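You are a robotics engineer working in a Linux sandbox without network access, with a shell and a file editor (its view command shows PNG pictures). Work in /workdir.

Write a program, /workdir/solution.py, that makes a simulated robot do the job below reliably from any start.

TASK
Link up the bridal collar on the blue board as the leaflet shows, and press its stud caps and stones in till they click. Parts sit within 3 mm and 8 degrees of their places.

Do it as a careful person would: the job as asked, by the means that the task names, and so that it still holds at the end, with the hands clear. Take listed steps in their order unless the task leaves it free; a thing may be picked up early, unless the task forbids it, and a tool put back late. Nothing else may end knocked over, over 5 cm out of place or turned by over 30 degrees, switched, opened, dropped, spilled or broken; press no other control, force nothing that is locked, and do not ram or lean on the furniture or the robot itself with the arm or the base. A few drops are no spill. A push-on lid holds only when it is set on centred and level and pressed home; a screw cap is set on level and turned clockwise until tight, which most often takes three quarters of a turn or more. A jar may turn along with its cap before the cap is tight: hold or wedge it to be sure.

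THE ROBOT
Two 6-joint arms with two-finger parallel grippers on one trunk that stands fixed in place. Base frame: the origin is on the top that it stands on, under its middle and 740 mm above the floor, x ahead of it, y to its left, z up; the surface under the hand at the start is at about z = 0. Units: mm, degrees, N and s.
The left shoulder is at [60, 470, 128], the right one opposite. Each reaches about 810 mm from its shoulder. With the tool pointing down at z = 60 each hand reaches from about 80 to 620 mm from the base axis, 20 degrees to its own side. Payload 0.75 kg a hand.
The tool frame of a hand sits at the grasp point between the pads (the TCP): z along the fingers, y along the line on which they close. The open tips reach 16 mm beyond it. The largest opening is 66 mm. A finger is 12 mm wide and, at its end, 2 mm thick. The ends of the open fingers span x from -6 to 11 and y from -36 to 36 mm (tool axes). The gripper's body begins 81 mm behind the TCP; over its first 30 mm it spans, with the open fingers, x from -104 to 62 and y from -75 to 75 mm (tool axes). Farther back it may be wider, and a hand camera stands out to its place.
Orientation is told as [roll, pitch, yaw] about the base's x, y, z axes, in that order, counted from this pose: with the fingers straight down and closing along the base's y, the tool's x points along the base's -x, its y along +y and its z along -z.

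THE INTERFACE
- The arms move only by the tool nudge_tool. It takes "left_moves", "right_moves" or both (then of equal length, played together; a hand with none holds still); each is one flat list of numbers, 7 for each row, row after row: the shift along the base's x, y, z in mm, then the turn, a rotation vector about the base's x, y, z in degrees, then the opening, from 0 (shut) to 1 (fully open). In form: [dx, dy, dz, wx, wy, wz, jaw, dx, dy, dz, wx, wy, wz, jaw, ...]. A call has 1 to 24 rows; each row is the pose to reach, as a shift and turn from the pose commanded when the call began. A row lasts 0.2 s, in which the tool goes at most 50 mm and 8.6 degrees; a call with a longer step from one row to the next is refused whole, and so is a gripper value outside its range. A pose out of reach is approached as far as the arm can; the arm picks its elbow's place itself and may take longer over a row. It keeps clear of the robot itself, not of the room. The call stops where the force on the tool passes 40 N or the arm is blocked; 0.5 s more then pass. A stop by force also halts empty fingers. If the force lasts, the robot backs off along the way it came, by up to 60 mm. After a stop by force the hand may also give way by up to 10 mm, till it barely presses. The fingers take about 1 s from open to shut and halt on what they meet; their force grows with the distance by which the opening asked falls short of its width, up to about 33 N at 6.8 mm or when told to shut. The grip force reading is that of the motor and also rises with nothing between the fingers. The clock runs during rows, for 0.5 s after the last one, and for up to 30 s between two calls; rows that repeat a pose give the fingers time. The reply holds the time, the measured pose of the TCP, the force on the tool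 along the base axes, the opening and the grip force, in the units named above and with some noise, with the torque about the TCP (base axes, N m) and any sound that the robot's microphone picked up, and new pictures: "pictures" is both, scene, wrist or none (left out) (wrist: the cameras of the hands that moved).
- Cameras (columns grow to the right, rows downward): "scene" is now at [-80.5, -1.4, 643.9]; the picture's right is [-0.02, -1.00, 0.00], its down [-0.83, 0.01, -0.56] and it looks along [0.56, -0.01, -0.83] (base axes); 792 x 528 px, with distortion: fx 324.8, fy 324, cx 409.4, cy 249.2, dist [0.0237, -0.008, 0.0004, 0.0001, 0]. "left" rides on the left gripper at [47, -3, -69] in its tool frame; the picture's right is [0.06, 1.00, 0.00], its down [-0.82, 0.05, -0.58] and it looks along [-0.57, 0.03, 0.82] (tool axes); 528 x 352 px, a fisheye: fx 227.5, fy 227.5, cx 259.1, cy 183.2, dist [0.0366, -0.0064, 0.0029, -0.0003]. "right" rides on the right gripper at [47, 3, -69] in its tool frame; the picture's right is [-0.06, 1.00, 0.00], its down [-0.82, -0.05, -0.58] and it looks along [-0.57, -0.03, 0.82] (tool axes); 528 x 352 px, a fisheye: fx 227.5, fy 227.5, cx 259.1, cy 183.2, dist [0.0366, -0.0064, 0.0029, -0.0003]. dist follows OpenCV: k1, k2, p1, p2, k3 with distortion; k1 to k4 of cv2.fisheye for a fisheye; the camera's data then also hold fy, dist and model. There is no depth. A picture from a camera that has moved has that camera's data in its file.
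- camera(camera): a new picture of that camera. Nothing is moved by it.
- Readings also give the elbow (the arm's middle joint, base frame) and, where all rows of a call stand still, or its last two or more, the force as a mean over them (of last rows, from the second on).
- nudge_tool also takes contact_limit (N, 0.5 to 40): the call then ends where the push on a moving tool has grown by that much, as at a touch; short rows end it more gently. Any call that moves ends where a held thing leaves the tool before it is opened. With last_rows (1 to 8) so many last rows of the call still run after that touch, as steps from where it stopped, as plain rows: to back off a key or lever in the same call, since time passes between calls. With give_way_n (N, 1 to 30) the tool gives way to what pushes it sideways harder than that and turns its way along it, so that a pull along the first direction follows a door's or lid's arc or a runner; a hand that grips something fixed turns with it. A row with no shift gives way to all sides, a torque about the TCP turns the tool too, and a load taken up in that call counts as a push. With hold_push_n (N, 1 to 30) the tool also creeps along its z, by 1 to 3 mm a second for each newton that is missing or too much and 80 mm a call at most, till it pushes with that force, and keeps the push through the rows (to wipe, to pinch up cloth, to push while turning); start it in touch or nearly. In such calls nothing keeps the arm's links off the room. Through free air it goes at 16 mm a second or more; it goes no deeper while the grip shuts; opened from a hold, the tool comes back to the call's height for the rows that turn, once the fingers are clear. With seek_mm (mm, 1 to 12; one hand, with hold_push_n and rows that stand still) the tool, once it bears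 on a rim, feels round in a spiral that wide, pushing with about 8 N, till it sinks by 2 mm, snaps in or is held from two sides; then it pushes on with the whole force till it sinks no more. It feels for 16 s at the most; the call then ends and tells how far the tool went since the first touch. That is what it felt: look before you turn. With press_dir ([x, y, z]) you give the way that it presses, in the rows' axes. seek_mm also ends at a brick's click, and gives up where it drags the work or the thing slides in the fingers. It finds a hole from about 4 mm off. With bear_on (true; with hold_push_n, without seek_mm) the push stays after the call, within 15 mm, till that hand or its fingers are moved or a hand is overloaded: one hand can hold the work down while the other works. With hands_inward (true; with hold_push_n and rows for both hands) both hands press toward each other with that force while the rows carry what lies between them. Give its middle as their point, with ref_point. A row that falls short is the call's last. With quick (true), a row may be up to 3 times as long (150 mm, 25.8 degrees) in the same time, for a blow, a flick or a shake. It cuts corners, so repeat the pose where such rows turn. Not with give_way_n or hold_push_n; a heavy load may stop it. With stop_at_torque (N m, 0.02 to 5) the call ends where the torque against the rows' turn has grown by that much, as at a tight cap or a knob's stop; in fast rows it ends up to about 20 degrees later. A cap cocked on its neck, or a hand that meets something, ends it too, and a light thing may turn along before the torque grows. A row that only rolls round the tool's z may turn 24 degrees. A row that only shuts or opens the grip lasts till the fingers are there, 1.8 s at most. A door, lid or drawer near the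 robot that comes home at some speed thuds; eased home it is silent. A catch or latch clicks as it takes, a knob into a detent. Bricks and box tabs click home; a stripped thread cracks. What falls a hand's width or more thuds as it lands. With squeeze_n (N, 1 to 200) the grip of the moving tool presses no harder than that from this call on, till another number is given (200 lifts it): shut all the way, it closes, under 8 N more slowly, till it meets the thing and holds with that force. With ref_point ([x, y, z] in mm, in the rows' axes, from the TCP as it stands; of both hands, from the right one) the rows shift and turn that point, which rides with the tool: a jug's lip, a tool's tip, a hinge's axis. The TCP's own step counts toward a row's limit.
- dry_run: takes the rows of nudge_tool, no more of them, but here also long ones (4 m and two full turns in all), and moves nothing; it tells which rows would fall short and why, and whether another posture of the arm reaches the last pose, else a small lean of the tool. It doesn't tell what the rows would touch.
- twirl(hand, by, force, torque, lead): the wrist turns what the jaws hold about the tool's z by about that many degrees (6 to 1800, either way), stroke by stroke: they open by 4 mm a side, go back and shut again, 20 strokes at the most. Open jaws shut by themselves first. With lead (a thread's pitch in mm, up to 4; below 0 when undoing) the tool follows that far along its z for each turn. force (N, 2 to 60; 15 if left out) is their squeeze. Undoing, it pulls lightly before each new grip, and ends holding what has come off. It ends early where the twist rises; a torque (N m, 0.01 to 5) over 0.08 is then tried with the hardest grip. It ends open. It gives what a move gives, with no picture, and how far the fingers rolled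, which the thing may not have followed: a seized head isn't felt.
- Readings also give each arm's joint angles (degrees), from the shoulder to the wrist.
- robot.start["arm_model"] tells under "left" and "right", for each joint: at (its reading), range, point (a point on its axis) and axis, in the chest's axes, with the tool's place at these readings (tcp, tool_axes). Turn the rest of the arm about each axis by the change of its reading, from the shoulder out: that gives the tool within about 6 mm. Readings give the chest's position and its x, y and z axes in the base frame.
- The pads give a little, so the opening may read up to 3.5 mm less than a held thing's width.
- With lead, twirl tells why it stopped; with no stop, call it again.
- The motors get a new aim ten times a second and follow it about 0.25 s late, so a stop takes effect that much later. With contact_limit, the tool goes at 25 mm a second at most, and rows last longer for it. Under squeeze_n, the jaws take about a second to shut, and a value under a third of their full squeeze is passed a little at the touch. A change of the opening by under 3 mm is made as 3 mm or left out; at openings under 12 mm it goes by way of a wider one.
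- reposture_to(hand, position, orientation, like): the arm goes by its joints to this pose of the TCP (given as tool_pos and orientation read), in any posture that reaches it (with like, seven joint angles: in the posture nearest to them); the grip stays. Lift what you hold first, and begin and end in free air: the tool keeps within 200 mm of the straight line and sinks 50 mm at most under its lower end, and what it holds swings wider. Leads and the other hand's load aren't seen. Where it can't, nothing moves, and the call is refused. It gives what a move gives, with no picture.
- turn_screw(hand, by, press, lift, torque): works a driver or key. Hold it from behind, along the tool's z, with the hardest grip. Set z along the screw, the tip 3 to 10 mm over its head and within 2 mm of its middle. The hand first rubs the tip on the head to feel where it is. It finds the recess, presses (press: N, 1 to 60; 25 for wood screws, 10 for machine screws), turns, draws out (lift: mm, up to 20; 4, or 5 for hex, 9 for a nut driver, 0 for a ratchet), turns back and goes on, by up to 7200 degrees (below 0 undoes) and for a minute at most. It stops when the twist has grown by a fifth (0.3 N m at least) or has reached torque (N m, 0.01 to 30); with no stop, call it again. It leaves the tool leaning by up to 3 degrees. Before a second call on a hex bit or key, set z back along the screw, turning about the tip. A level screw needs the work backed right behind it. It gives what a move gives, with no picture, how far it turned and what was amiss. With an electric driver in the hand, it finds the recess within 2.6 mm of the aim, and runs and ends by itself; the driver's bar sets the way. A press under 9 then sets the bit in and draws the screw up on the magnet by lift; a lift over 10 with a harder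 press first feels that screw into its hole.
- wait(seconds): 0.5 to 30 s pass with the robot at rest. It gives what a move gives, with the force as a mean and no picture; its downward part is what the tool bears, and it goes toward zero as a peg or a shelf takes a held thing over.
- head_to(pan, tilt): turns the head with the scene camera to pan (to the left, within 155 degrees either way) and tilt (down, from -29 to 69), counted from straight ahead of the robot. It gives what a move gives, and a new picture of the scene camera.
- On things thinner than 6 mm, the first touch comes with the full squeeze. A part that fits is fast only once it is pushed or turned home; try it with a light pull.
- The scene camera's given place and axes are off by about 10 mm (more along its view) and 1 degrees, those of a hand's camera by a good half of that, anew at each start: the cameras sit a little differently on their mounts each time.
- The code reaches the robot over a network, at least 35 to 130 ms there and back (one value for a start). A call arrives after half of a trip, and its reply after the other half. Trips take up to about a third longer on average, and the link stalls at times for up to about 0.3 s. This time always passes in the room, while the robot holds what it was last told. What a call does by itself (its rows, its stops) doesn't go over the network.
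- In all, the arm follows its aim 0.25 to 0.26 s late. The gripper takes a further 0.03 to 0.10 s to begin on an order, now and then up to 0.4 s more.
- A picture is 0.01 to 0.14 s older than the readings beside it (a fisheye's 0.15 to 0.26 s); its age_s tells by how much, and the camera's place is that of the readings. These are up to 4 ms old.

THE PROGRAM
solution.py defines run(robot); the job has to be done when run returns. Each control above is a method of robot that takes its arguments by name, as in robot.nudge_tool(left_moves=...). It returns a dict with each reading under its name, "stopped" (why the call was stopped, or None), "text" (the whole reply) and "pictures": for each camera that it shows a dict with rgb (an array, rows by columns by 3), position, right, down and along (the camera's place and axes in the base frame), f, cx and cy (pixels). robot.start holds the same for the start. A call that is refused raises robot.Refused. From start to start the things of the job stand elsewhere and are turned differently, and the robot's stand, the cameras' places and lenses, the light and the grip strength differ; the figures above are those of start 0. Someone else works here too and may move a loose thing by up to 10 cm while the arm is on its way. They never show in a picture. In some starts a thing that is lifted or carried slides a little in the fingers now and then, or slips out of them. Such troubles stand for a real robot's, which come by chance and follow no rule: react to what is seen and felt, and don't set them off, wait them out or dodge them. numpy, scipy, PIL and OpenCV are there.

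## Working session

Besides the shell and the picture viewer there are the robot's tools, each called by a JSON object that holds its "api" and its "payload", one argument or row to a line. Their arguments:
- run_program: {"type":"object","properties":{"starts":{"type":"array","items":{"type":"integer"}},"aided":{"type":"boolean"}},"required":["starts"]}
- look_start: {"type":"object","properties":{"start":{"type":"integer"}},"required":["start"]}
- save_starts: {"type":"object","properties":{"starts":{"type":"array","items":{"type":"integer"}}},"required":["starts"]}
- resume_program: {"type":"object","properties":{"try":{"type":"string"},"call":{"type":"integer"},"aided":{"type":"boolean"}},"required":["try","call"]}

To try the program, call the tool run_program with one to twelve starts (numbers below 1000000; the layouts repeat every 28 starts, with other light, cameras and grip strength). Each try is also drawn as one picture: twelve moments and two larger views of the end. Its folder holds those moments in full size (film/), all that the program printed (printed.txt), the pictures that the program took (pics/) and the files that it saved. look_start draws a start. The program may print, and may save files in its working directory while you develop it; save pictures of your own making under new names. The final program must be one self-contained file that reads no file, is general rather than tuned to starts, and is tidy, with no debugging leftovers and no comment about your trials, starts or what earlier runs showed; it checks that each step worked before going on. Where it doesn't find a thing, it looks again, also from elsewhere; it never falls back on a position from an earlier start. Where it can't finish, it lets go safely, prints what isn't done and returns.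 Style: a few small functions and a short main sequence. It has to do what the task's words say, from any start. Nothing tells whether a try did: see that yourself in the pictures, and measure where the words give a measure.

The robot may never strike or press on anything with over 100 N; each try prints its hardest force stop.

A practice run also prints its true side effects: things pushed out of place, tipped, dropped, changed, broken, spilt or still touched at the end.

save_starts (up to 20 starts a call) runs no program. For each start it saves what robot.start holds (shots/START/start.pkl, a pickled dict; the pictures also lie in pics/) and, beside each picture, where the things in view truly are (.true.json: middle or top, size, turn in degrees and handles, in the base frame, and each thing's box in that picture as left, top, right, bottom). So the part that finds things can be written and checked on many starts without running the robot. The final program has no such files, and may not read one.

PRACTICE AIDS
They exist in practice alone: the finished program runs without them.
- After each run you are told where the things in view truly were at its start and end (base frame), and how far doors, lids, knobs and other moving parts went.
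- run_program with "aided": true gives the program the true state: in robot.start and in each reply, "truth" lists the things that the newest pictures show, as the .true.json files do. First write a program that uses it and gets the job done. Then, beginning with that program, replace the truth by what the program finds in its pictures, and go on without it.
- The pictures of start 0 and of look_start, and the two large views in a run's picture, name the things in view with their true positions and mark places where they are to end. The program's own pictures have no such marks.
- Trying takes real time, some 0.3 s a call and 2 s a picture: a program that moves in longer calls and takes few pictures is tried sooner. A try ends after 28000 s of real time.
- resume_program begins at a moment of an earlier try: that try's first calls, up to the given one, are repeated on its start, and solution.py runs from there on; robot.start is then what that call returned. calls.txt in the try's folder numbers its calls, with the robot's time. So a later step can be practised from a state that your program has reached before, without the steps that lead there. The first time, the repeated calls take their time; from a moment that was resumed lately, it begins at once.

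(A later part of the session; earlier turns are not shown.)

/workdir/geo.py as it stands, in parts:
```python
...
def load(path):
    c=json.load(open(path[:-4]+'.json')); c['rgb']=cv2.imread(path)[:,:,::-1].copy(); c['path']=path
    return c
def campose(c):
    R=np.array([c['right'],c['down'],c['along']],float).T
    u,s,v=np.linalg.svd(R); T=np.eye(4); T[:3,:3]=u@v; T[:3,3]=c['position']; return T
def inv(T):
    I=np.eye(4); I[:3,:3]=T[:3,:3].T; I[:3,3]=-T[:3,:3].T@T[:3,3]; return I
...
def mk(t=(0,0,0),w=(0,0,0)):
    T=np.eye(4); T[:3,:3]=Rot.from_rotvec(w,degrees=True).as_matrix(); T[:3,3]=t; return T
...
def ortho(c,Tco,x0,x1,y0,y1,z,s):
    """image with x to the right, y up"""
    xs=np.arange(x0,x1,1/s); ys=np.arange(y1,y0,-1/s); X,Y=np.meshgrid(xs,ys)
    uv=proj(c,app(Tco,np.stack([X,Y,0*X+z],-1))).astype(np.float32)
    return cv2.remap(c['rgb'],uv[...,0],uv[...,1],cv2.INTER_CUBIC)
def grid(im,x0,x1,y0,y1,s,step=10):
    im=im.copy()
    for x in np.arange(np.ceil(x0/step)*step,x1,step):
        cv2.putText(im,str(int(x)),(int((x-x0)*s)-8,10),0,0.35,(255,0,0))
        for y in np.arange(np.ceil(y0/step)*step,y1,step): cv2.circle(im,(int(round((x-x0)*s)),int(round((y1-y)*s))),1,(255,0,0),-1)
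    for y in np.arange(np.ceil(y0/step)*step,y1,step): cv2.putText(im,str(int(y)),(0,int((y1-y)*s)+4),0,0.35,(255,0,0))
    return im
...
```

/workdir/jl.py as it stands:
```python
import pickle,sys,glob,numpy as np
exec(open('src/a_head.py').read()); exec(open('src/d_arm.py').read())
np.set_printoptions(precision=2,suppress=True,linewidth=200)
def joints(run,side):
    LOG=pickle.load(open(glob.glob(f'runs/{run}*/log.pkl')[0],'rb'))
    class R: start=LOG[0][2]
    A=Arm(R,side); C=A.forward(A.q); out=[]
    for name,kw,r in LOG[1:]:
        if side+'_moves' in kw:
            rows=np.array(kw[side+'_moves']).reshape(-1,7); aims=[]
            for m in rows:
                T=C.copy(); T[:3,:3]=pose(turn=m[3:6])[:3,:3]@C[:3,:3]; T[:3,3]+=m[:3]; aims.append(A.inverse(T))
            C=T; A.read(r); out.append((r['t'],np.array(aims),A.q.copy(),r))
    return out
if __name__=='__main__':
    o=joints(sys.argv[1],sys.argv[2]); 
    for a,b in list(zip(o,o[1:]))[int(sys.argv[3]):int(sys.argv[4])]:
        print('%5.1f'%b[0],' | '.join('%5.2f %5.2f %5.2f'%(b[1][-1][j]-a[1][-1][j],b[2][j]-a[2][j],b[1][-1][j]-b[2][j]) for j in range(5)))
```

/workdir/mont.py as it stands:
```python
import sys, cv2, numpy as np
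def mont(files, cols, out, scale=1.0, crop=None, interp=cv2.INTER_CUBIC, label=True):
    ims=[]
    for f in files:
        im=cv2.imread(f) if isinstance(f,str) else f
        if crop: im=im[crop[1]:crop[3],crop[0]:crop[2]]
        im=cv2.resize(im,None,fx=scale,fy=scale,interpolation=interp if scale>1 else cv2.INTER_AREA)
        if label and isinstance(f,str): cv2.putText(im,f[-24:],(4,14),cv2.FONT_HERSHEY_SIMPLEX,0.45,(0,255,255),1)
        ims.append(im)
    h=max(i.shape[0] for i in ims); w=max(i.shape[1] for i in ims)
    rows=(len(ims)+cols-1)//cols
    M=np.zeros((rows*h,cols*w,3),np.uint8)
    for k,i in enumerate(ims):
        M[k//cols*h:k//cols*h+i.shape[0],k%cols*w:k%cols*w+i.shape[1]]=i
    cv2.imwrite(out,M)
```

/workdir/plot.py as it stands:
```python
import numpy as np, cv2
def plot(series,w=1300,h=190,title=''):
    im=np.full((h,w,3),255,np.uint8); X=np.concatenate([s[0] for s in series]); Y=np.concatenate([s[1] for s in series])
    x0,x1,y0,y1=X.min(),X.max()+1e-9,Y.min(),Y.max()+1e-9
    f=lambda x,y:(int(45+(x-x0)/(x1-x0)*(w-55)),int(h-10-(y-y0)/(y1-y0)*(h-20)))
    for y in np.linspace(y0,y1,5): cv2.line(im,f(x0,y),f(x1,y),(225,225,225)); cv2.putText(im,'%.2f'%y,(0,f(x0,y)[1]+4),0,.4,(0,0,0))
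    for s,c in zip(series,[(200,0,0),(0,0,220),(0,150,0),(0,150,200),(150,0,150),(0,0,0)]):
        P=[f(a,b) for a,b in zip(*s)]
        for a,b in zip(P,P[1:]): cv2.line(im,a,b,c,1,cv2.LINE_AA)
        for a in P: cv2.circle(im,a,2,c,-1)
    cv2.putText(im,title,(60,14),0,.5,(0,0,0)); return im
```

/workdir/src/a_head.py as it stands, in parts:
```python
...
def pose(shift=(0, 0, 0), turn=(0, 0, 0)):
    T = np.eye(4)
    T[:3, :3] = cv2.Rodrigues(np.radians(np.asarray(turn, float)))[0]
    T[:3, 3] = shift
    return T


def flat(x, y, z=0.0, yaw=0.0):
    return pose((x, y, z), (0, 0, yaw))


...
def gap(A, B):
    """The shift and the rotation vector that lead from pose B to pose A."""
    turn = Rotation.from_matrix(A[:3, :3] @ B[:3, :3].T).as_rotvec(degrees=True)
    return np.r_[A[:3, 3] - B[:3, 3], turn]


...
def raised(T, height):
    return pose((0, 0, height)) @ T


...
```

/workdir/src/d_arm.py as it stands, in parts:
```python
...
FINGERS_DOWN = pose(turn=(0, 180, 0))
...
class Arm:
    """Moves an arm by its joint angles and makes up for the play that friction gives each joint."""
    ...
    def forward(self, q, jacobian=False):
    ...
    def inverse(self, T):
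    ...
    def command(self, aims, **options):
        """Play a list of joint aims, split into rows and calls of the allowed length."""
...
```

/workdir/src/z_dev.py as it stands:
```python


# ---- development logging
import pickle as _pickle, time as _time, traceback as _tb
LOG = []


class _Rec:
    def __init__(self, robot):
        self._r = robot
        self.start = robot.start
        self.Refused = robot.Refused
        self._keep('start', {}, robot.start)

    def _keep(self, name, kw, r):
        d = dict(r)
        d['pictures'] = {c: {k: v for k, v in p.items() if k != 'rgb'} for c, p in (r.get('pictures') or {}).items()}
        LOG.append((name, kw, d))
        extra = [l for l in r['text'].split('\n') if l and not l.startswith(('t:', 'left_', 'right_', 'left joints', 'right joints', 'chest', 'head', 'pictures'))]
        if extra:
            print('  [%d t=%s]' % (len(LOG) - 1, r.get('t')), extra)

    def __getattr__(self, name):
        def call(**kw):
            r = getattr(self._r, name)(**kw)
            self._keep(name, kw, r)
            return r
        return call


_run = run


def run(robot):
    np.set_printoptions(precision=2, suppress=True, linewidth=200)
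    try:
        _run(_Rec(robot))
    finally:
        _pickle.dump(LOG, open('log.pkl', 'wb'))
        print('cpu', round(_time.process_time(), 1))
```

View /workdir/v/a.png

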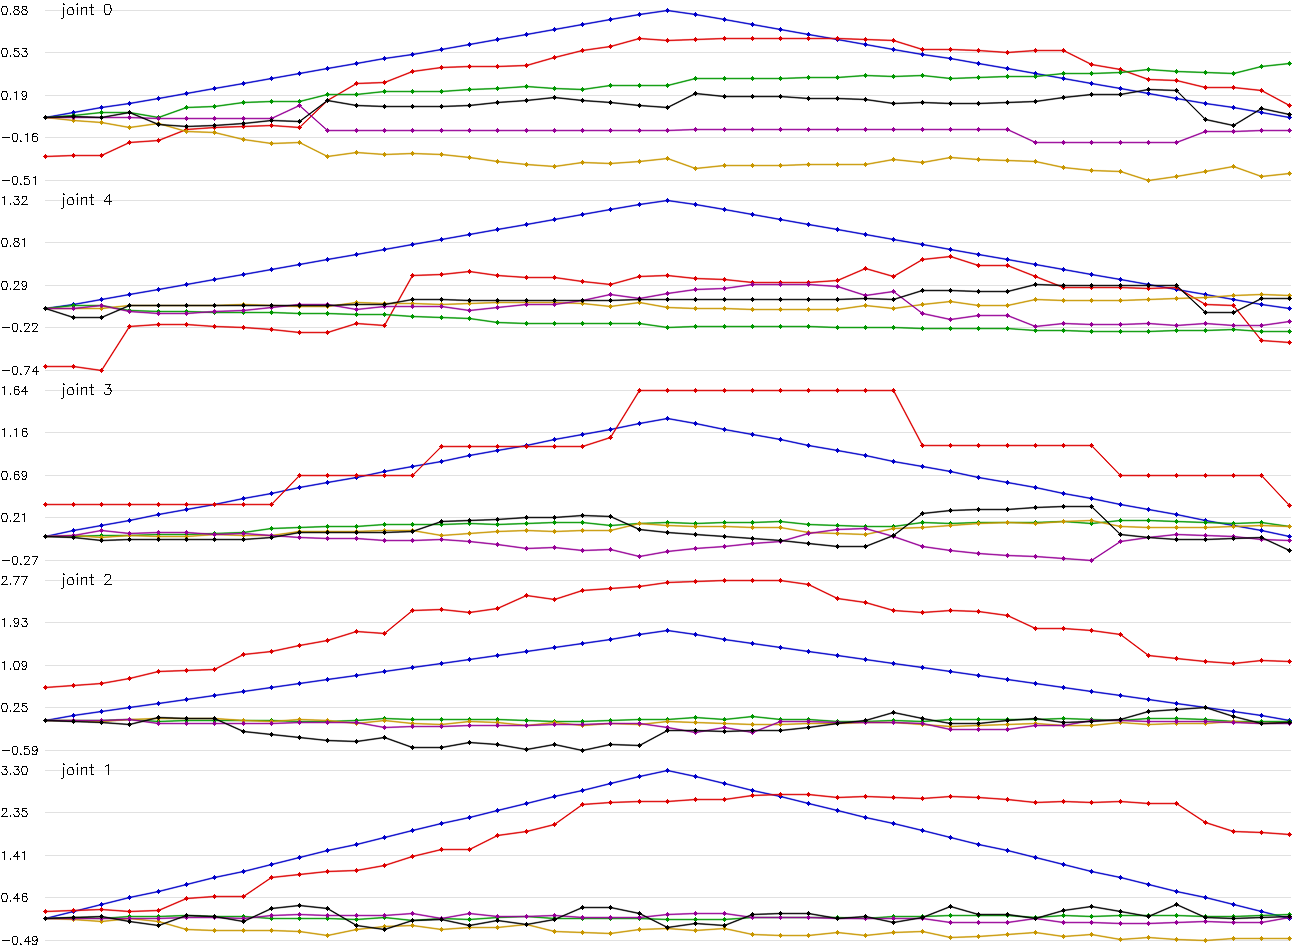

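```bash
cd /workdir && python - <<'E'
from jl import *
o=joints('010','right')[1:]
for t,a,q,r in o[90:135]:
    print('%5.1f'%t, a[-1], q, r['right_joint angles'], r['right_tool_pos'], r['right_orientation'])
print(o[100][3]['text'])
E
```

```text
 76.8 [65.14 21.9  86.45 -0.   71.65  5.14] [64.97 21.94 87.21  0.35 71.22  4.86] [65.0, 21.9, 0.0, 87.2, 0.3, 71.3, 4.8] [249.1, -62.3, 85.9] [0.3, 0.4, 60.0]
 77.6 [65.14 21.9  86.45  0.06 71.65  5.14] [64.97 21.95 87.22  0.35 71.2   4.86] [65.0, 21.9, 0.0, 87.2, 0.3, 71.3, 4.8] [249.1, -62.3, 85.8] [0.3, 0.4, 60.0]
 78.4 [65.14 21.9  86.45  0.12 71.65  5.14] [64.98 21.93 87.27  0.35 71.17  4.86] [65.0, 21.9, 0.0, 87.2, 0.3, 71.3, 4.8] [249.0, -62.4, 85.7] [0.3, 0.4, 60.0]
 79.2 [65.14 21.9  86.45  0.18 71.65  5.14] [64.98 21.94 87.25  0.35 71.18  4.87] [65.0, 22.0, 0.0, 87.2, 0.3, 71.3, 4.8] [249.0, -62.3, 85.7] [0.3, 0.4, 60.0]
 80.0 [65.14 21.9  86.45  0.24 71.65  5.14] [64.99 21.94 87.26  0.35 71.18  4.88] [65.0, 22.0, 0.0, 87.2, 0.3, 71.3, 4.8] [248.9, -62.3, 85.7] [0.3, 0.4, 60.0]
 80.8 [65.14 21.9  86.45  0.3  71.65  5.14] [64.99 21.94 87.26  0.35 71.18  4.88] [65.0, 22.0, 0.0, 87.2, 0.3, 71.3, 4.8] [248.9, -62.3, 85.7] [0.3, 0.4, 60.0]
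 81.7 [65.14 21.9  86.45  0.36 71.65  5.14] [65.   21.95 87.23  0.35 71.19  4.88] [65.0, 22.0, 0.0, 87.2, 0.3, 71.3, 4.8] [248.9, -62.2, 85.7] [0.3, 0.4, 60.0]
 82.5 [65.14 21.9  86.45  0.42 71.65  5.14] [65.01 21.95 87.25  0.35 71.18  4.9 ] [65.0, 22.0, 0.0, 87.2, 0.3, 71.3, 4.8] [248.8, -62.2, 85.7] [0.3, 0.4, 60.0]
 83.3 [65.14 21.9  86.45  0.48 71.65  5.14] [65.05 21.95 87.22  0.35 71.2   4.84] [65.0, 22.0, 0.0, 87.2, 0.4, 71.2, 4.8] [248.5, -62.0, 85.8] [0.3, 0.4, 60.1]
 84.1 [65.14 21.9  86.45  0.54 71.65  5.14] [65.07 21.99 87.2   0.68 71.26  5.15] [65.1, 22.0, 0.0, 87.2, 0.7, 71.3, 5.1] [247.4, -61.6, 85.6] [0.6, 0.5, 59.7]
 84.9 [65.14 21.9  86.45  0.6  71.65  5.14] [65.08 22.   87.19  0.68 71.26  5.16] [65.1, 22.0, 0.0, 87.2, 0.7, 71.3, 5.1] [247.3, -61.5, 85.6] [0.6, 0.5, 59.7]
 85.7 [65.14 21.9  86.45  0.66 71.65  5.14] [65.08 22.   87.19  0.68 71.26  5.16] [65.1, 22.0, 0.0, 87.2, 0.7, 71.3, 5.1] [247.3, -61.5, 85.6] [0.6, 0.5, 59.7]
 86.5 [65.14 21.9  86.45  0.72 71.65  5.14] [65.1  22.01 87.17  0.68 71.27  5.18] [65.1, 22.0, 0.0, 87.2, 0.7, 71.3, 5.1] [247.2, -61.4, 85.6] [0.6, 0.5, 59.7]
 87.3 [65.14 21.9  86.45  0.78 71.65  5.14] [65.1  22.01 87.17  0.68 71.27  5.08] [65.1, 22.0, 0.0, 87.2, 0.7, 71.3, 5.1] [247.2, -61.4, 85.6] [0.6, 0.5, 59.8]
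 88.1 [65.14 21.9  86.45  0.84 71.65  5.14] [65.11 21.95 87.18  1.01 71.38  5.18] [65.1, 22.0, 0.0, 87.2, 1.0, 71.4, 5.1] [246.0, -61.3, 86.0] [0.9, 0.6, 59.6]
 89.0 [65.14 21.9  86.45  0.9  71.65  5.14] [65.11 21.97 87.16  1.01 71.39  5.19] [65.1, 22.0, 0.0, 87.1, 1.1, 71.4, 5.1] [246.0, -61.2, 86.0] [0.9, 0.6, 59.6]
 89.8 [65.14 21.9  86.45  0.96 71.65  5.14] [65.1  21.99 87.12  1.01 71.4   5.18] [65.1, 22.0, 0.0, 87.1, 1.1, 71.4, 5.1] [246.1, -61.1, 86.0] [0.9, 0.6, 59.6]
 90.6 [65.14 21.9  86.45  1.02 71.65  5.14] [65.11 22.   87.08  1.01 71.43  5.19] [65.1, 22.0, 0.0, 87.1, 1.1, 71.4, 5.1] [246.1, -61.0, 86.1] [0.9, 0.6, 59.6]
 91.4 [65.14 21.9  86.45  1.08 71.65  5.14] [65.12 21.99 87.09  1.01 71.43  5.2 ] [65.1, 22.0, 0.0, 87.1, 1.1, 71.5, 5.1] [246.0, -61.0, 86.1] [0.9, 0.6, 59.6]
 92.3 [65.14 21.9  86.45  1.14 71.65  5.14] [65.13 22.   87.06  1.01 71.45  5.21] [65.1, 22.0, 0.0, 87.0, 1.1, 71.5, 5.1] [246.0, -60.9, 86.2] [0.9, 0.6, 59.6]
 93.2 [65.14 21.9  86.45  1.2  71.65  5.14] [65.08 22.   87.07  1.11 71.44  5.03] [65.1, 22.0, 0.0, 87.0, 1.1, 71.5, 5.1] [246.0, -60.9, 86.2] [1.0, 0.6, 59.7]
 94.1 [65.14 21.9  86.45  1.26 71.65  5.14] [65.11 22.08 86.99  1.63 71.29  4.99] [65.1, 22.0, 0.0, 87.0, 1.6, 71.3, 5.0] [244.6, -59.3, 86.0] [1.5, 0.5, 59.6]
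 94.9 [65.14 21.9  86.45  1.32 71.65  5.14] [65.12 22.06 87.04  1.63 71.26  5.  ] [65.1, 22.1, 0.0, 87.1, 1.6, 71.3, 5.0] [244.5, -59.4, 85.9] [1.5, 0.5, 59.6]
 95.7 [65.14 21.9  86.45  1.26 71.65  5.14] [65.11 22.05 87.08  1.63 71.24  4.99] [65.1, 22.1, 0.0, 87.1, 1.6, 71.2, 5.0] [244.5, -59.5, 85.8] [1.5, 0.5, 59.6]
 96.5 [65.14 21.9  86.45  1.2  71.65  5.14] [65.13 22.05 87.1   1.63 71.22  5.  ] [65.1, 22.1, 0.0, 87.1, 1.6, 71.2, 5.0] [244.4, -59.5, 85.7] [1.5, 0.5, 59.6]
 97.3 [65.14 21.9  86.45  1.14 71.65  5.14] [65.12 22.04 87.13  1.63 71.19  5.  ] [65.1, 22.1, 0.0, 87.1, 1.6, 71.2, 5.0] [244.4, -59.6, 85.6] [1.5, 0.5, 59.6]
 98.1 [65.14 21.9  86.45  1.08 71.65  5.14] [65.13 22.04 87.16  1.63 71.17  5.01] [65.1, 22.1, 0.0, 87.1, 1.6, 71.2, 5.0] [244.3, -59.6, 85.5] [1.5, 0.5, 59.6]
 98.9 [65.14 21.9  86.45  1.02 71.65  5.14] [65.1  21.98 87.25  1.63 71.13  4.97] [65.1, 22.1, 0.0, 87.2, 1.6, 71.2, 5.0] [244.4, -60.0, 85.5] [1.5, 0.5, 59.6]
 99.9 [65.14 21.9  86.45  0.96 71.65  5.14] [65.09 21.97 87.29  1.63 71.11  4.97] [65.1, 22.1, 0.0, 87.2, 1.6, 71.2, 5.0] [244.4, -60.1, 85.4] [1.5, 0.5, 59.6]
100.7 [65.14 21.9  86.45  0.9  71.65  5.14] [65.08 21.96 87.3   1.63 71.1   4.95] [65.1, 22.1, 0.0, 87.2, 1.6, 71.2, 5.0] [244.5, -60.2, 85.4] [1.5, 0.5, 59.6]
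101.5 [65.14 21.9  86.45  0.84 71.65  5.14] [65.07 22.03 87.21  1.64 71.22  4.95] [65.1, 22.1, 0.0, 87.2, 1.6, 71.2, 5.0] [244.5, -60.2, 85.3] [1.5, 0.6, 59.6]
102.3 [65.14 21.9  86.45  0.78 71.65  5.14] [65.12 22.04 87.1   1.02 71.47  5.2 ] [65.1, 22.1, 0.0, 87.1, 1.1, 71.5, 5.1] [245.9, -61.2, 85.7] [0.9, 0.7, 59.6]
103.1 [65.14 21.9  86.45  0.72 71.65  5.14] [65.11 22.06 87.05  1.02 71.5   5.19] [65.1, 22.1, 0.0, 87.1, 1.0, 71.5, 5.1] [246.0, -61.1, 85.8] [0.9, 0.7, 59.6]
103.9 [65.14 21.9  86.45  0.66 71.65  5.14] [65.12 22.08 87.02  1.02 71.51  5.2 ] [65.1, 22.1, 0.0, 87.0, 1.0, 71.5, 5.1] [246.0, -61.0, 85.8] [0.9, 0.7, 59.6]
104.7 [65.14 21.9  86.45  0.6  71.65  5.14] [65.12 22.09 87.    1.02 71.52  5.2 ] [65.1, 22.1, 0.0, 87.0, 1.0, 71.5, 5.1] [246.0, -60.9, 85.8] [0.9, 0.7, 59.6]
105.5 [65.14 21.9  86.45  0.54 71.65  5.14] [65.12 22.09 86.99  1.02 71.54  5.2 ] [65.1, 22.1, 0.0, 87.0, 1.0, 71.5, 5.1] [246.0, -60.9, 85.9] [0.9, 0.7, 59.6]
106.3 [65.14 21.9  86.45  0.48 71.65  5.14] [65.13 22.1  86.96  1.02 71.55  5.21] [65.1, 22.1, 0.0, 87.0, 1.0, 71.5, 5.1] [246.0, -60.8, 85.9] [0.9, 0.7, 59.6]
107.1 [65.14 21.9  86.45  0.42 71.65  5.14] [65.12 22.11 86.95  1.02 71.55  5.2 ] [65.1, 22.1, 0.0, 87.0, 1.0, 71.5, 5.1] [246.1, -60.8, 85.9] [0.9, 0.7, 59.6]
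108.0 [65.14 21.9  86.45  0.36 71.65  5.14] [65.15 22.05 87.16  0.68 71.23  5.13] [65.1, 22.1, 0.0, 87.0, 0.7, 71.4, 5.0] [246.9, -61.1, 85.3] [0.6, 0.5, 59.8]
109.0 [65.14 21.9  86.45  0.3  71.65  5.14] [65.14 22.04 87.19  0.68 71.21  5.13] [65.1, 22.1, 0.0, 87.1, 0.7, 71.4, 5.0] [246.9, -61.2, 85.2] [0.6, 0.5, 59.8]
109.8 [65.14 21.9  86.45  0.24 71.65  5.14] [65.14 22.03 87.23  0.68 71.18  5.12] [65.1, 22.1, 0.0, 87.1, 0.7, 71.4, 5.0] [246.9, -61.3, 85.1] [0.6, 0.5, 59.8]
110.6 [65.14 21.9  86.45  0.18 71.65  5.14] [65.13 22.04 87.22  0.68 71.18  5.11] [65.1, 22.1, 0.0, 87.1, 0.7, 71.4, 5.0] [247.0, -61.3, 85.1] [0.6, 0.5, 59.8]
111.4 [65.14 21.9  86.45  0.12 71.65  5.14] [65.12 22.05 87.21  0.68 71.19  5.1 ] [65.1, 22.1, 0.0, 87.1, 0.7, 71.4, 5.0] [247.1, -61.3, 85.1] [0.6, 0.5, 59.8]
112.2 [65.14 21.9  86.45  0.06 71.65  5.14] [65.12 22.06 87.18  0.68 71.2   5.1 ] [65.1, 22.1, 0.0, 87.0, 0.7, 71.4, 5.0] [247.1, -61.2, 85.1] [0.6, 0.5, 59.8]
113.0 [65.14 21.9  86.45 -0.   71.65  5.14] [65.07 22.05 87.16  0.34 71.06  5.06] [65.1, 22.1, 0.0, 87.1, 0.4, 71.2, 5.0] [248.7, -61.3, 85.3] [0.3, 0.3, 59.9]
t: 84.9
left_tool_pos: [395.2, 469.7, 203.9]
left_orientation: [0.2, 0.7, -0.4]
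left_contact_force: [0.0, 0.6, 0.1]
left_wrist_torque: [-0.01, 0.01, -0.03]
left_grip_width: 66.1
left_finger_force: 0.0
left_joint angles: [0.2, -3.9, 0.0, 99.2, -0.2, 85.5, -0.2]
left_elbow: [98.9, 470.0, 431.2]
right_tool_pos: [247.3, -61.5, 85.6]
right_orientation: [0.6, 0.5, 59.7]
right_contact_force: [-0.1, -1.8, -0.4]
right_wrist_torque: [0.01, -0.02, -0.01]
right_grip_width: 66.1
right_finger_force: 0.1
right_joint angles: [65.1, 22.0, 0.0, 87.2, 0.7, 71.3, 5.1]
right_elbow: [130.9, -318.1, 384.1]
right joints allow a turn about the tool's z of: [170.0, -180.0]
chest position: [-0.1, 0.1, 127.9]
chest axes: [[1.0, 0.0, 0.0], [0.0, 1.0, 0.0], [0.0, 0.0, 1.0]]
head pan, tilt: [3.8, 66.9]
```

```bash
cd /workdir && cat > t_servo.py <<'E'
def run(robot):
    rng=np.random.default_rng(0)
    A=Arm(robot,'right')
    G=flat(250,-60,70,60)@FINGERS_DOWN
    q0=A.inverse(G); A.command([q0,q0])
    d=np.array([1,-3,-2,1.5,-1.5,1.5])
    for n in (1,3,8):
        for k in range(20):
            q=A.inverse(pose(rng.uniform(-1.5,1.5,3))@G)
            A.command([q+d,q+d]+[q+d*(1-(i+1)/n) for i in range(n)]+[q])
    for n in (1,3,8):
        for k in range(20):
            T=pose(rng.uniform(-1.5,1.5,3))@G
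            A.command([A.inverse(raised(T,24))]*2+[A.inverse(raised(T,24*(1-(i+1)/n))) for i in range(n)]+[A.inverse(T)])
E
cat src/a_head.py src/d_arm.py t_servo.py src/z_dev.py > solution.py
```

```text
(no output)
```

{"api": "run_program", "payload": {
  "starts": [2]
}}

```text
start 2: the program ran to its end; ended at 248 s after 121 calls; force stops 0; side effects: none; picture: runs/011_start2/film.png
truly, at the start (base frame, mm): long pendant plate middle [47.0, 126.0, 6.0], turned 161.0 degrees; left end plate middle [495.0, 305.0, 5.0], turned -98.0 degrees; right end plate middle [367.0, 168.0, 5.0], turned -3.0 degrees; link plate middle [91.0, 319.0, 4.0], turned -125.0 degrees; link plate middle [219.0, 250.0, 4.0], turned -70.0 degrees; stud cap middle [230.0, -201.0, 6.0], turned -25.0 degrees; stud cap middle [301.0, -404.0, 6.0], turned 103.0 degrees; stud cap middle [411.0, -144.0, 6.0], turned 149.0 degrees; stud cap middle [293.0, -268.0, 6.0], turned -24.0 degrees; red cabochon middle [171.0, -295.0, 8.0], turned -93.0 degrees; white cabochon middle [194.0, -223.0, 7.0], turned -93.0 degrees; white cabochon middle [402.0, -376.0, 7.0], turned 2.0 degrees; green cabochon middle [30.0, -181.0, 8.0], turned 150.0 degrees; green cabochon middle [248.0, -312.0, 8.0], turned -2.0 degrees; blue cabochon middle [365.0, -317.0, 8.0], turned 152.0 degrees; blue cabochon middle [87.0, -107.0, 8.0], turned 178.0 degrees
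truly, at the end (base frame, mm): long pendant plate middle [47.0, 126.0, 6.0], turned 161.0 degrees; left end plate middle [495.0, 305.0, 5.0], turned -98.0 degrees; right end plate middle [367.0, 168.0, 5.0], turned -3.0 degrees; link plate middle [91.0, 319.0, 4.0], turned -125.0 degrees; link plate middle [219.0, 250.0, 4.0], turned -70.0 degrees; stud cap middle [230.0, -201.0, 6.0], turned -25.0 degrees; stud cap middle [301.0, -404.0, 6.0], turned 103.0 degrees; stud cap middle [411.0, -144.0, 6.0], turned 149.0 degrees; stud cap middle [293.0, -268.0, 6.0], turned -24.0 degrees; red cabochon middle [171.0, -295.0, 8.0], turned -93.0 degrees; white cabochon middle [194.0, -223.0, 7.0], turned -93.0 degrees; white cabochon middle [402.0, -376.0, 7.0], turned 2.0 degrees; green cabochon middle [30.0, -181.0, 8.0], turned 150.0 degrees; green cabochon middle [248.0, -312.0, 8.0], turned -2.0 degrees; blue cabochon middle [365.0, -317.0, 8.0], turned 152.0 degrees; blue cabochon middle [87.0, -107.0, 8.0], turned 178.0 degrees
cpu 0.8
```

```bash
cd /workdir && python - <<'E'
from jl import *
o=joints('011','right')[1:]
class R: start=o[0][3]
A=Arm(R,'right')
for i in range(6):
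    s=o[20*i+2:20*i+20]
    a=np.array([x[1][-1] for x in s]); q=np.array([x[2] for x in s]); qr=np.array([x[3]['right_joint angles'] for x in s])[:,[0,1,3,4,5,6]]
    e=np.array([gap(A.forward(x),A.forward(y)) for x,y in zip(q,a)])
    print((qr-a).mean(0),(qr-a).std(0),'|',e.mean(0),e.std(0))
    if i in (1,4): print(np.c_[np.array([A.forward(y)[:3,3] for y in a]),e,qr-a])
E
```

```text
[ 0.   -0.56  0.51  0.43 -0.63 -0.23] [0.17 0.27 0.35 0.14 0.27 0.17] | [-1.2   0.78  2.03  0.85  0.05  0.03] [1.22 1.08 1.48 0.15 0.17 0.11]
[-0.04 -0.54  0.44  0.54 -0.52 -0.22] [0.07 0.14 0.19 0.1  0.16 0.1 ] | [-1.32  0.68  2.25  0.82  0.16 -0.06] [0.48 0.72 0.67 0.16 0.1  0.08]
[[249.1  -58.67  69.6   -2.2   -0.03   1.5    0.77   0.13   0.1    0.09  -0.69   0.8    0.5   -0.71  -0.21]
 [248.82 -59.61  71.28  -1.12   1.11   2.02   0.96   0.26  -0.1   -0.09  -0.4    0.27   0.7   -0.57  -0.29]
 [249.82 -58.64  70.    -0.62   1.54   2.8    0.82   0.22  -0.1   -0.03  -0.42   0.13   0.6   -0.31  -0.23]
 [249.78 -59.64  71.49  -2.18   0.34   1.21   0.42   0.33   0.     0.02  -0.35   0.2    0.6   -0.15  -0.18]
 [251.35 -60.12  70.77  -0.95   1.52   2.83   0.91   0.17  -0.1   -0.08  -0.44   0.2    0.6   -0.36  -0.28]
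 [249.99 -59.91  70.86  -0.89   1.01   1.04   0.77   0.13  -0.2   -0.04  -0.37   0.4    0.5   -0.63  -0.04]
 [249.74 -59.3   70.63  -1.54   1.8    1.77   0.86   0.08   0.     0.1   -0.37   0.31   0.5   -0.54  -0.1 ]
 [251.3  -61.16  70.69  -1.6    0.36   3.01   0.91   0.17  -0.1   -0.03  -0.68   0.51   0.5   -0.44  -0.23]
 [251.28 -58.6   68.54  -1.28   0.4    3.06   0.99   0.12  -0.1   -0.06  -0.74   0.59   0.6   -0.65  -0.26]
 [251.09 -58.56  71.37  -2.19  -0.44   1.63   0.72   0.05   0.     0.01  -0.74   0.84   0.4   -0.7   -0.09]
 [248.95 -58.58  71.17  -1.35  -0.92   1.43   0.46   0.2    0.    -0.03  -0.49   0.55   0.4   -0.36  -0.33]
 [250.97 -60.06  69.2   -0.97   0.26   3.     0.86   0.08   0.    -0.12  -0.74   0.53   0.5   -0.59  -0.32]
 [250.91 -58.73  69.3   -1.11   0.73   2.3    0.73   0.27   0.    -0.1   -0.44   0.38   0.6   -0.44  -0.3 ]
 [250.12 -60.17  71.29  -0.72   0.87   2.41   1.04   0.21   0.    -0.11  -0.61   0.58   0.6   -0.78  -0.41]
 [248.62 -59.3   70.34  -0.92   0.8    2.36   0.91   0.17  -0.1   -0.13  -0.6    0.44   0.6   -0.64  -0.33]
 [248.59 -59.34  68.55  -1.79   0.04   3.15   0.82   0.22  -0.2   -0.03  -0.72   0.57   0.6   -0.45  -0.13]
 [250.77 -59.96  71.29  -1.17   1.66   2.11   0.96   0.26  -0.1   -0.05  -0.39   0.22   0.7   -0.53  -0.25]
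 [248.7  -58.98  68.7   -1.1    1.18   2.8    0.84  -0.14  -0.1    0.06  -0.58   0.39   0.3   -0.51  -0.04]]
[-0.01 -0.53  0.51  0.44 -0.55 -0.21] [0.06 0.12 0.15 0.11 0.18 0.13] | [-1.29  0.36  1.71  0.75  0.09 -0.01] [0.52 0.56 0.64 0.18 0.13 0.14]
[-0.12 -0.19  0.42  0.37 -0.05 -0.4 ] [0.13 0.17 0.25 0.09 0.17 0.2 ] | [-1.11 -1.63 -0.65  0.01  0.39  0.04] [0.7  1.07 2.07 0.19 0.13 0.05]
[-0.07 -0.26  0.43  0.3  -0.1  -0.28] [0.08 0.15 0.1  0.   0.08 0.08] | [-0.96 -1.32  0.    0.11  0.22  0.03] [0.57 0.51 1.48 0.18 0.06 0.05]
[[250.47 -58.76  68.7   -1.57  -1.14   2.7    0.32   0.16   0.1   -0.05  -0.55   0.36   0.3    0.08  -0.25]
 [251.   -60.35  69.48  -1.5   -0.95   0.52   0.15   0.26  -0.    -0.    -0.27   0.38   0.3   -0.01  -0.2 ]
 [251.48 -59.16  69.96  -1.88  -1.74   1.24   0.15   0.26  -0.    -0.01  -0.47   0.6    0.3   -0.03  -0.21]
 [249.77 -58.87  68.76   0.23  -1.13   1.74   0.41   0.11   0.    -0.22  -0.47   0.35   0.3   -0.18  -0.42]
 [250.63 -59.13  70.9   -0.43  -0.87   0.9    0.32   0.16   0.    -0.11  -0.34   0.38   0.3   -0.14  -0.31]
 [249.47 -59.11  69.18  -0.27  -1.39   0.62   0.24   0.21   0.    -0.14  -0.38   0.49   0.3   -0.11  -0.34]
 [249.59 -60.25  70.12  -1.09  -1.85  -1.42  -0.07   0.27  -0.    -0.07  -0.14   0.49   0.3   -0.16  -0.27]
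 [248.84 -60.28  68.5   -0.44  -1.52  -0.8    0.01   0.22  -0.    -0.16  -0.19   0.45   0.3   -0.16  -0.36]
 [250.73 -58.94  68.92  -1.03  -0.46   2.28   0.32   0.16   0.    -0.01  -0.42   0.27   0.3   -0.05  -0.21]
 [250.61 -59.04  71.45  -0.81  -0.66   0.45   0.24   0.21   0.1   -0.02  -0.22   0.36   0.3   -0.14  -0.32]
 [251.03 -60.23  71.44  -1.53  -2.17  -2.04  -0.16   0.32  -0.    -0.01  -0.06   0.59   0.3   -0.14  -0.21]
 [251.42 -59.99  70.76  -1.22  -1.01  -0.16   0.1    0.17  -0.     0.03  -0.17   0.34   0.3   -0.17  -0.17]
 [251.24 -60.07  71.09  -1.34  -1.63  -0.99  -0.07   0.27   0.1   -0.09  -0.12   0.43   0.3   -0.01  -0.29]
 [250.6  -60.62  70.8   -1.    -1.98  -2.    -0.16   0.32  -0.    -0.13  -0.11   0.48   0.3   -0.08  -0.33]
 [250.21 -61.22  69.67  -0.51  -1.18  -1.57  -0.07   0.27  -0.    -0.15  -0.06   0.37   0.3   -0.12  -0.35]
 [248.72 -60.07  69.79  -0.42  -2.23  -2.39  -0.07   0.27   0.1   -0.18  -0.12   0.6    0.3   -0.28  -0.38]
 [249.77 -59.74  68.87  -0.67  -0.76   0.63   0.24   0.21   0.1   -0.08  -0.32   0.33   0.3   -0.11  -0.28]
 [251.3  -59.45  70.97  -1.8   -1.15   0.33   0.1    0.17   0.1    0.08  -0.34   0.49   0.3   -0.05  -0.12]]
[-0.08 -0.25  0.42  0.27 -0.12 -0.28] [0.09 0.15 0.1  0.05 0.06 0.08] | [-0.86 -1.24 -0.03  0.09  0.18  0.07] [0.56 0.5  1.17 0.13 0.08 0.04]
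```

```bash
cd /workdir && python - <<'E'
from jl import *
from plot import plot
o=joints('011','right')[1:]
rows=[]
for grp in ((1,2),(4,5)):
    s=sum((o[20*i+1:20*i+20] for i in grp),[])
    a=np.array([x[1][-1] for x in s]); q=np.array([x[2] for x in s])
    ims=[]
    for j in (0,1,2,4):
        k=np.argsort(a[:,j]); ims.append(plot([(a[k,j],q[k,j]),(a[k,j],a[k,j]+(q-a)[:,j].mean())],w=650,h=230,title='joint %d'%j))
    rows.append(np.vstack(ims))
cv2.imwrite('v/a.png',np.hstack(rows))
E
```

```text
(no output)
```

View /workdir/v/a.png

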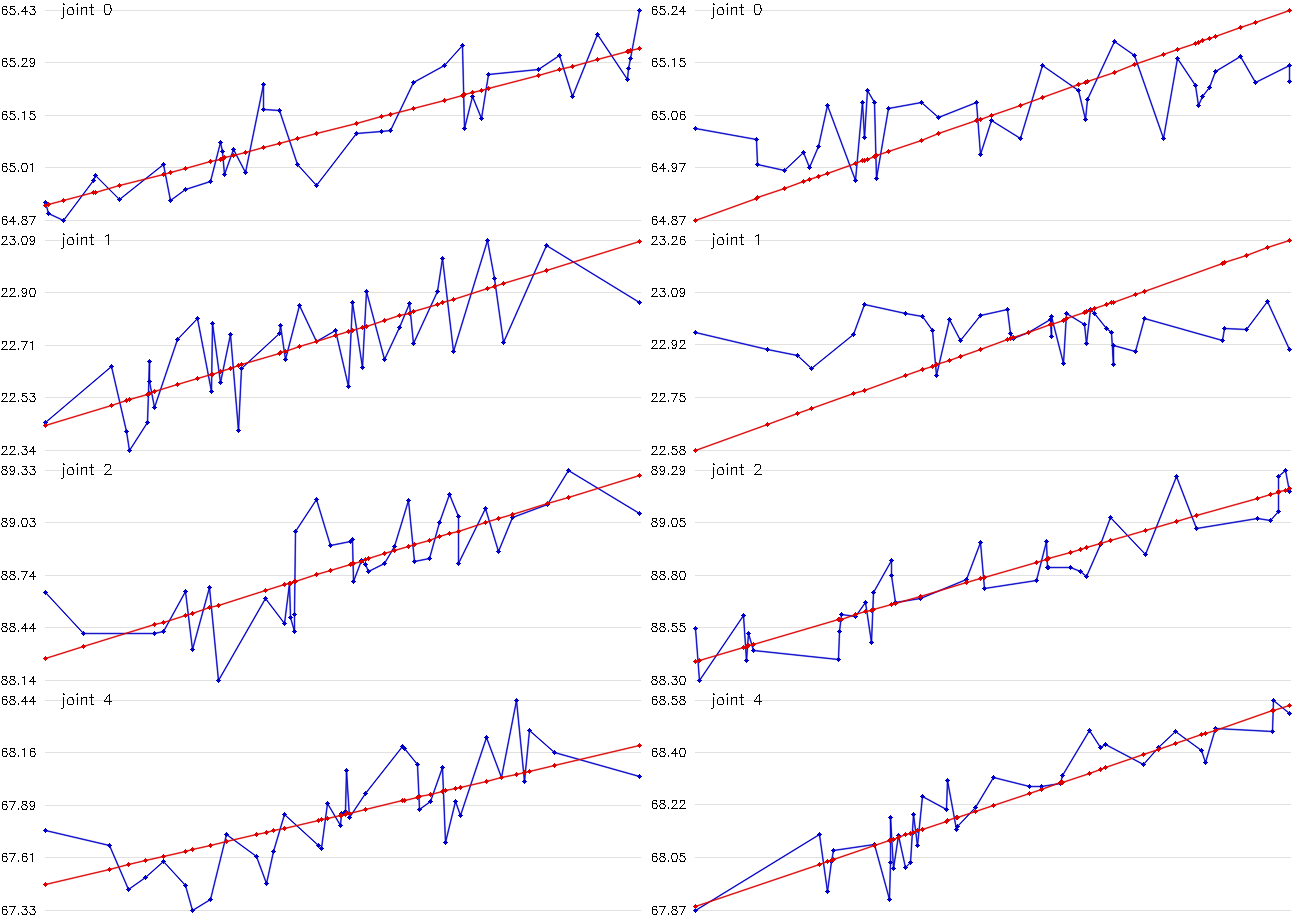

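```bash
cd /workdir && cat > t_servo.py <<'E'
def run(robot):
    A=Arm(robot,'right')
    G=flat(250,-60,70,60)@FINGERS_DOWN
    q0=A.inverse(G); A.command([q0,q0])
    d=np.array([1,-3,-2,1.5,-1.5,1.5]); n=4
    def go(T):
        q=A.inverse(T); A.command([q+d,q+d]+[q+d*(1-(i+1)/n) for i in range(n)]+[q])
    for k in range(15): go(G)
    for k in range(30): go(pose((.1*k,0,0))@G)
    for k in range(30): go(pose((0,0,.1*k))@G)
    for k in range(30): go(G@pose(turn=(0,.05*k,0)))
E
cat src/a_head.py src/d_arm.py t_servo.py src/z_dev.py > solution.py
```

```text
(no output)
```

{"api": "run_program", "payload": {
  "starts": [2]
}}

```text
start 2: the program ran to its end; ended at 214 s after 106 calls; force stops 0; side effects: none; picture: runs/012_start2/film.png
truly, at the start (base frame, mm): long pendant plate middle [47.0, 126.0, 6.0], turned 161.0 degrees; left end plate middle [495.0, 305.0, 5.0], turned -98.0 degrees; right end plate middle [367.0, 168.0, 5.0], turned -3.0 degrees; link plate middle [91.0, 319.0, 4.0], turned -125.0 degrees; link plate middle [219.0, 250.0, 4.0], turned -70.0 degrees; stud cap middle [230.0, -201.0, 6.0], turned -25.0 degrees; stud cap middle [301.0, -404.0, 6.0], turned 103.0 degrees; stud cap middle [411.0, -144.0, 6.0], turned 149.0 degrees; stud cap middle [293.0, -268.0, 6.0], turned -24.0 degrees; red cabochon middle [171.0, -295.0, 8.0], turned -93.0 degrees; white cabochon middle [194.0, -223.0, 7.0], turned -93.0 degrees; white cabochon middle [402.0, -376.0, 7.0], turned 2.0 degrees; green cabochon middle [30.0, -181.0, 8.0], turned 150.0 degrees; green cabochon middle [248.0, -312.0, 8.0], turned -2.0 degrees; blue cabochon middle [365.0, -317.0, 8.0], turned 152.0 degrees; blue cabochon middle [87.0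, -107.0, 8.0], turned 178.0 degrees
truly, at the end (base frame, mm): long pendant plate middle [47.0, 126.0, 6.0], turned 161.0 degrees; left end plate middle [495.0, 305.0, 5.0], turned -98.0 degrees; right end plate middle [367.0, 168.0, 5.0], turned -3.0 degrees; link plate middle [91.0, 319.0, 4.0], turned -125.0 degrees; link plate middle [219.0, 250.0, 4.0], turned -70.0 degrees; stud cap middle [230.0, -201.0, 6.0], turned -25.0 degrees; stud cap middle [301.0, -404.0, 6.0], turned 103.0 degrees; stud cap middle [411.0, -144.0, 6.0], turned 149.0 degrees; stud cap middle [293.0, -268.0, 6.0], turned -24.0 degrees; red cabochon middle [171.0, -295.0, 8.0], turned -93.0 degrees; white cabochon middle [194.0, -223.0, 7.0], turned -93.0 degrees; white cabochon middle [402.0, -376.0, 7.0], turned 2.0 degrees; green cabochon middle [30.0, -181.0, 8.0], turned 150.0 degrees; green cabochon middle [248.0, -312.0, 8.0], turned -2.0 degrees; blue cabochon middle [365.0, -317.0, 8.0], turned 152.0 degrees; blue cabochon middle [87.0, -107.0, 8.0], turned 178.0 degrees
cpu 0.6
```

```bash
cd /workdir && python - <<'E'
from jl import *
from plot import plot
o=joints('012','right')[1:]
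class R: start=o[0][3]
A=Arm(R,'right')
a=np.array([x[1][-1] for x in o]); q=np.array([x[2] for x in o]); n=np.arange(len(o))
G=A.forward(a[0]); e=np.array([gap(A.forward(x),G) for x in q]); c=np.array([gap(A.forward(x),G) for x in a])
cv2.imwrite('v/a.png',np.vstack([plot([(n,e[:,j]),(n,c[:,j])],h=170,title='xyzuvw'[j]) for j in range(5)]))
E
```

```text
(no output)
```

View /workdir/v/a.png

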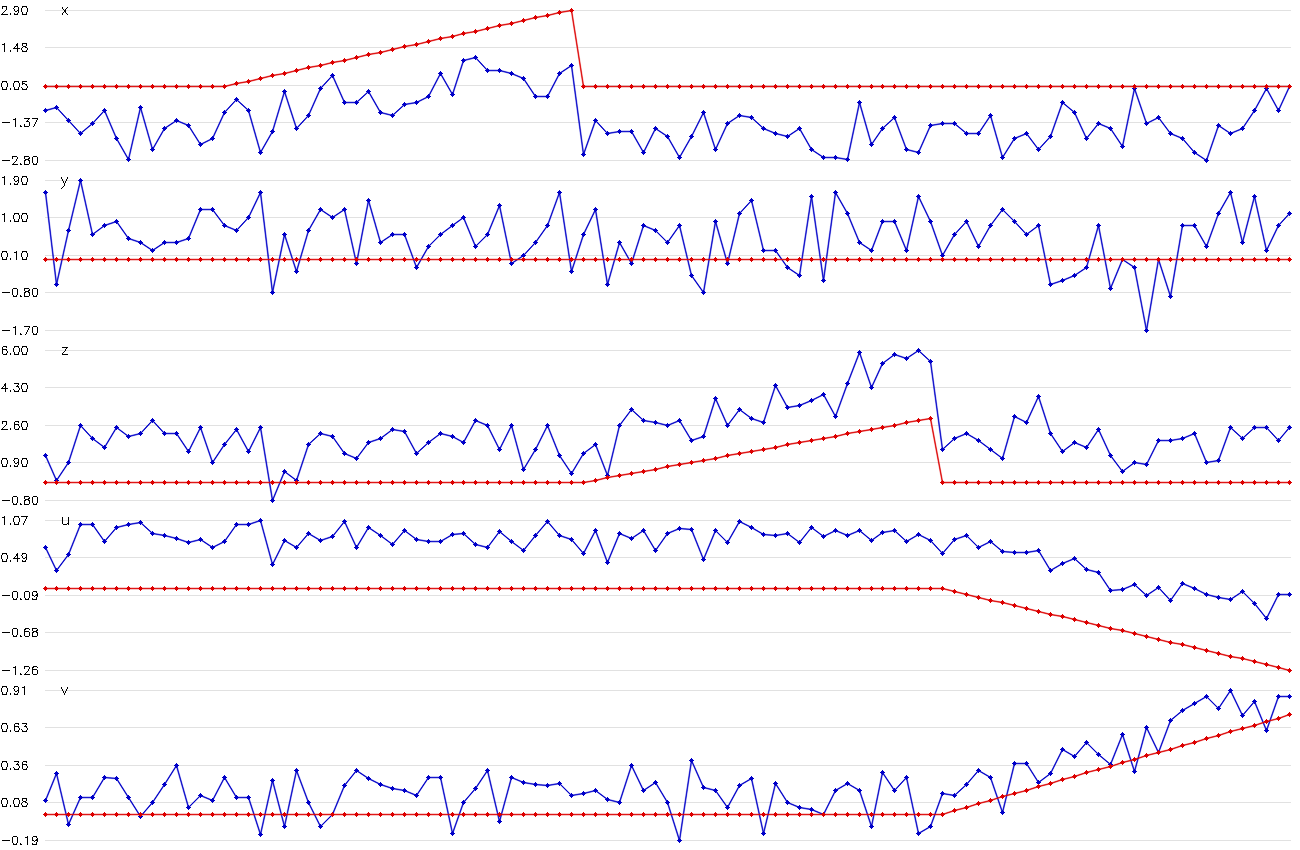

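```bash
cd /workdir
cat shots/1/pics/000_left.json; echo; python - <<'E'
import json,glob,pickle
names=set()
for i in range(28):
    T={}
    for c in ('scene','left','right'):
        for t in json.load(open(f'shots/{i}/pics/000_{c}.true.json'))['things']:
            names.add(t['name'])
            if not any(k in t['name'] for k in ('plate','cap','cabochon')): T[t['name']]=t
    print(i,[(n,t.get('centre'),t.get('size'),t.get('yaw'),t.get('tilt')) for n,t in T.items()])
print(names)
import pickle
L=pickle.load(open('runs/006_start1/log.pkl','rb')) if glob.glob('runs/006_start1/log.pkl') else None
E
cat runs/005_start1/calls.txt | head -5; grep -n "camera\|head_to" runs/005_start1/solution.py
```

```text
{"position": [350.0, 467.9, 364.5], "right": [-0.058, 0.9983, 0.0002], "down": [0.8226, 0.0476, 0.5666], "along": [0.5657, 0.0331, -0.8239], "f": 227.5, "cx": 259.1, "cy": 183.2, "fy": 227.5, "dist": [0.0366, -0.0064, 0.0029, -0.0003], "model": "fisheye", "age_s": 0.154}
0 []
1 []
2 []
3 []
4 []
5 []
6 []
7 []
8 []
9 []
10 []
11 []
12 []
13 []
14 []
15 []
16 []
17 []
18 []
19 []
20 []
21 []
22 []
23 []
24 []
25 []
26 []
27 []
{'blue cabochon', 'long pendant plate', 'red cabochon', 'stud cap', 'white cabochon', 'green cabochon', 'link plate', 'right end plate', 'left end plate'}
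1 2.6 s nudge_tool
2 2.7 s camera
3 4.3 s nudge_tool
4 4.4 s camera
5 5.7 s nudge_tool
37:        r=robot.camera(camera='scene')
41:        r=robot.camera(camera='left')
```

```bash
cd /workdir && python - <<'E'
from geo import *
from mont import mont
ims=[]
for i in range(0,12):
    c=load(f'shots/{i}/pics/000_scene.png')
    im=ortho(c,inv(campose(c))@mk(w=(0,0,-90)),-700,700,-100,800,0,0.37)
    im=grid(im,-700,700,-100,800,0.37,200); cv2.putText(im,str(i),(20,30),0,.7,(255,255,0),2); ims.append(im[:,:,::-1])
mont(ims,3,'v/a.png')
E
```

```text
(no output)
```

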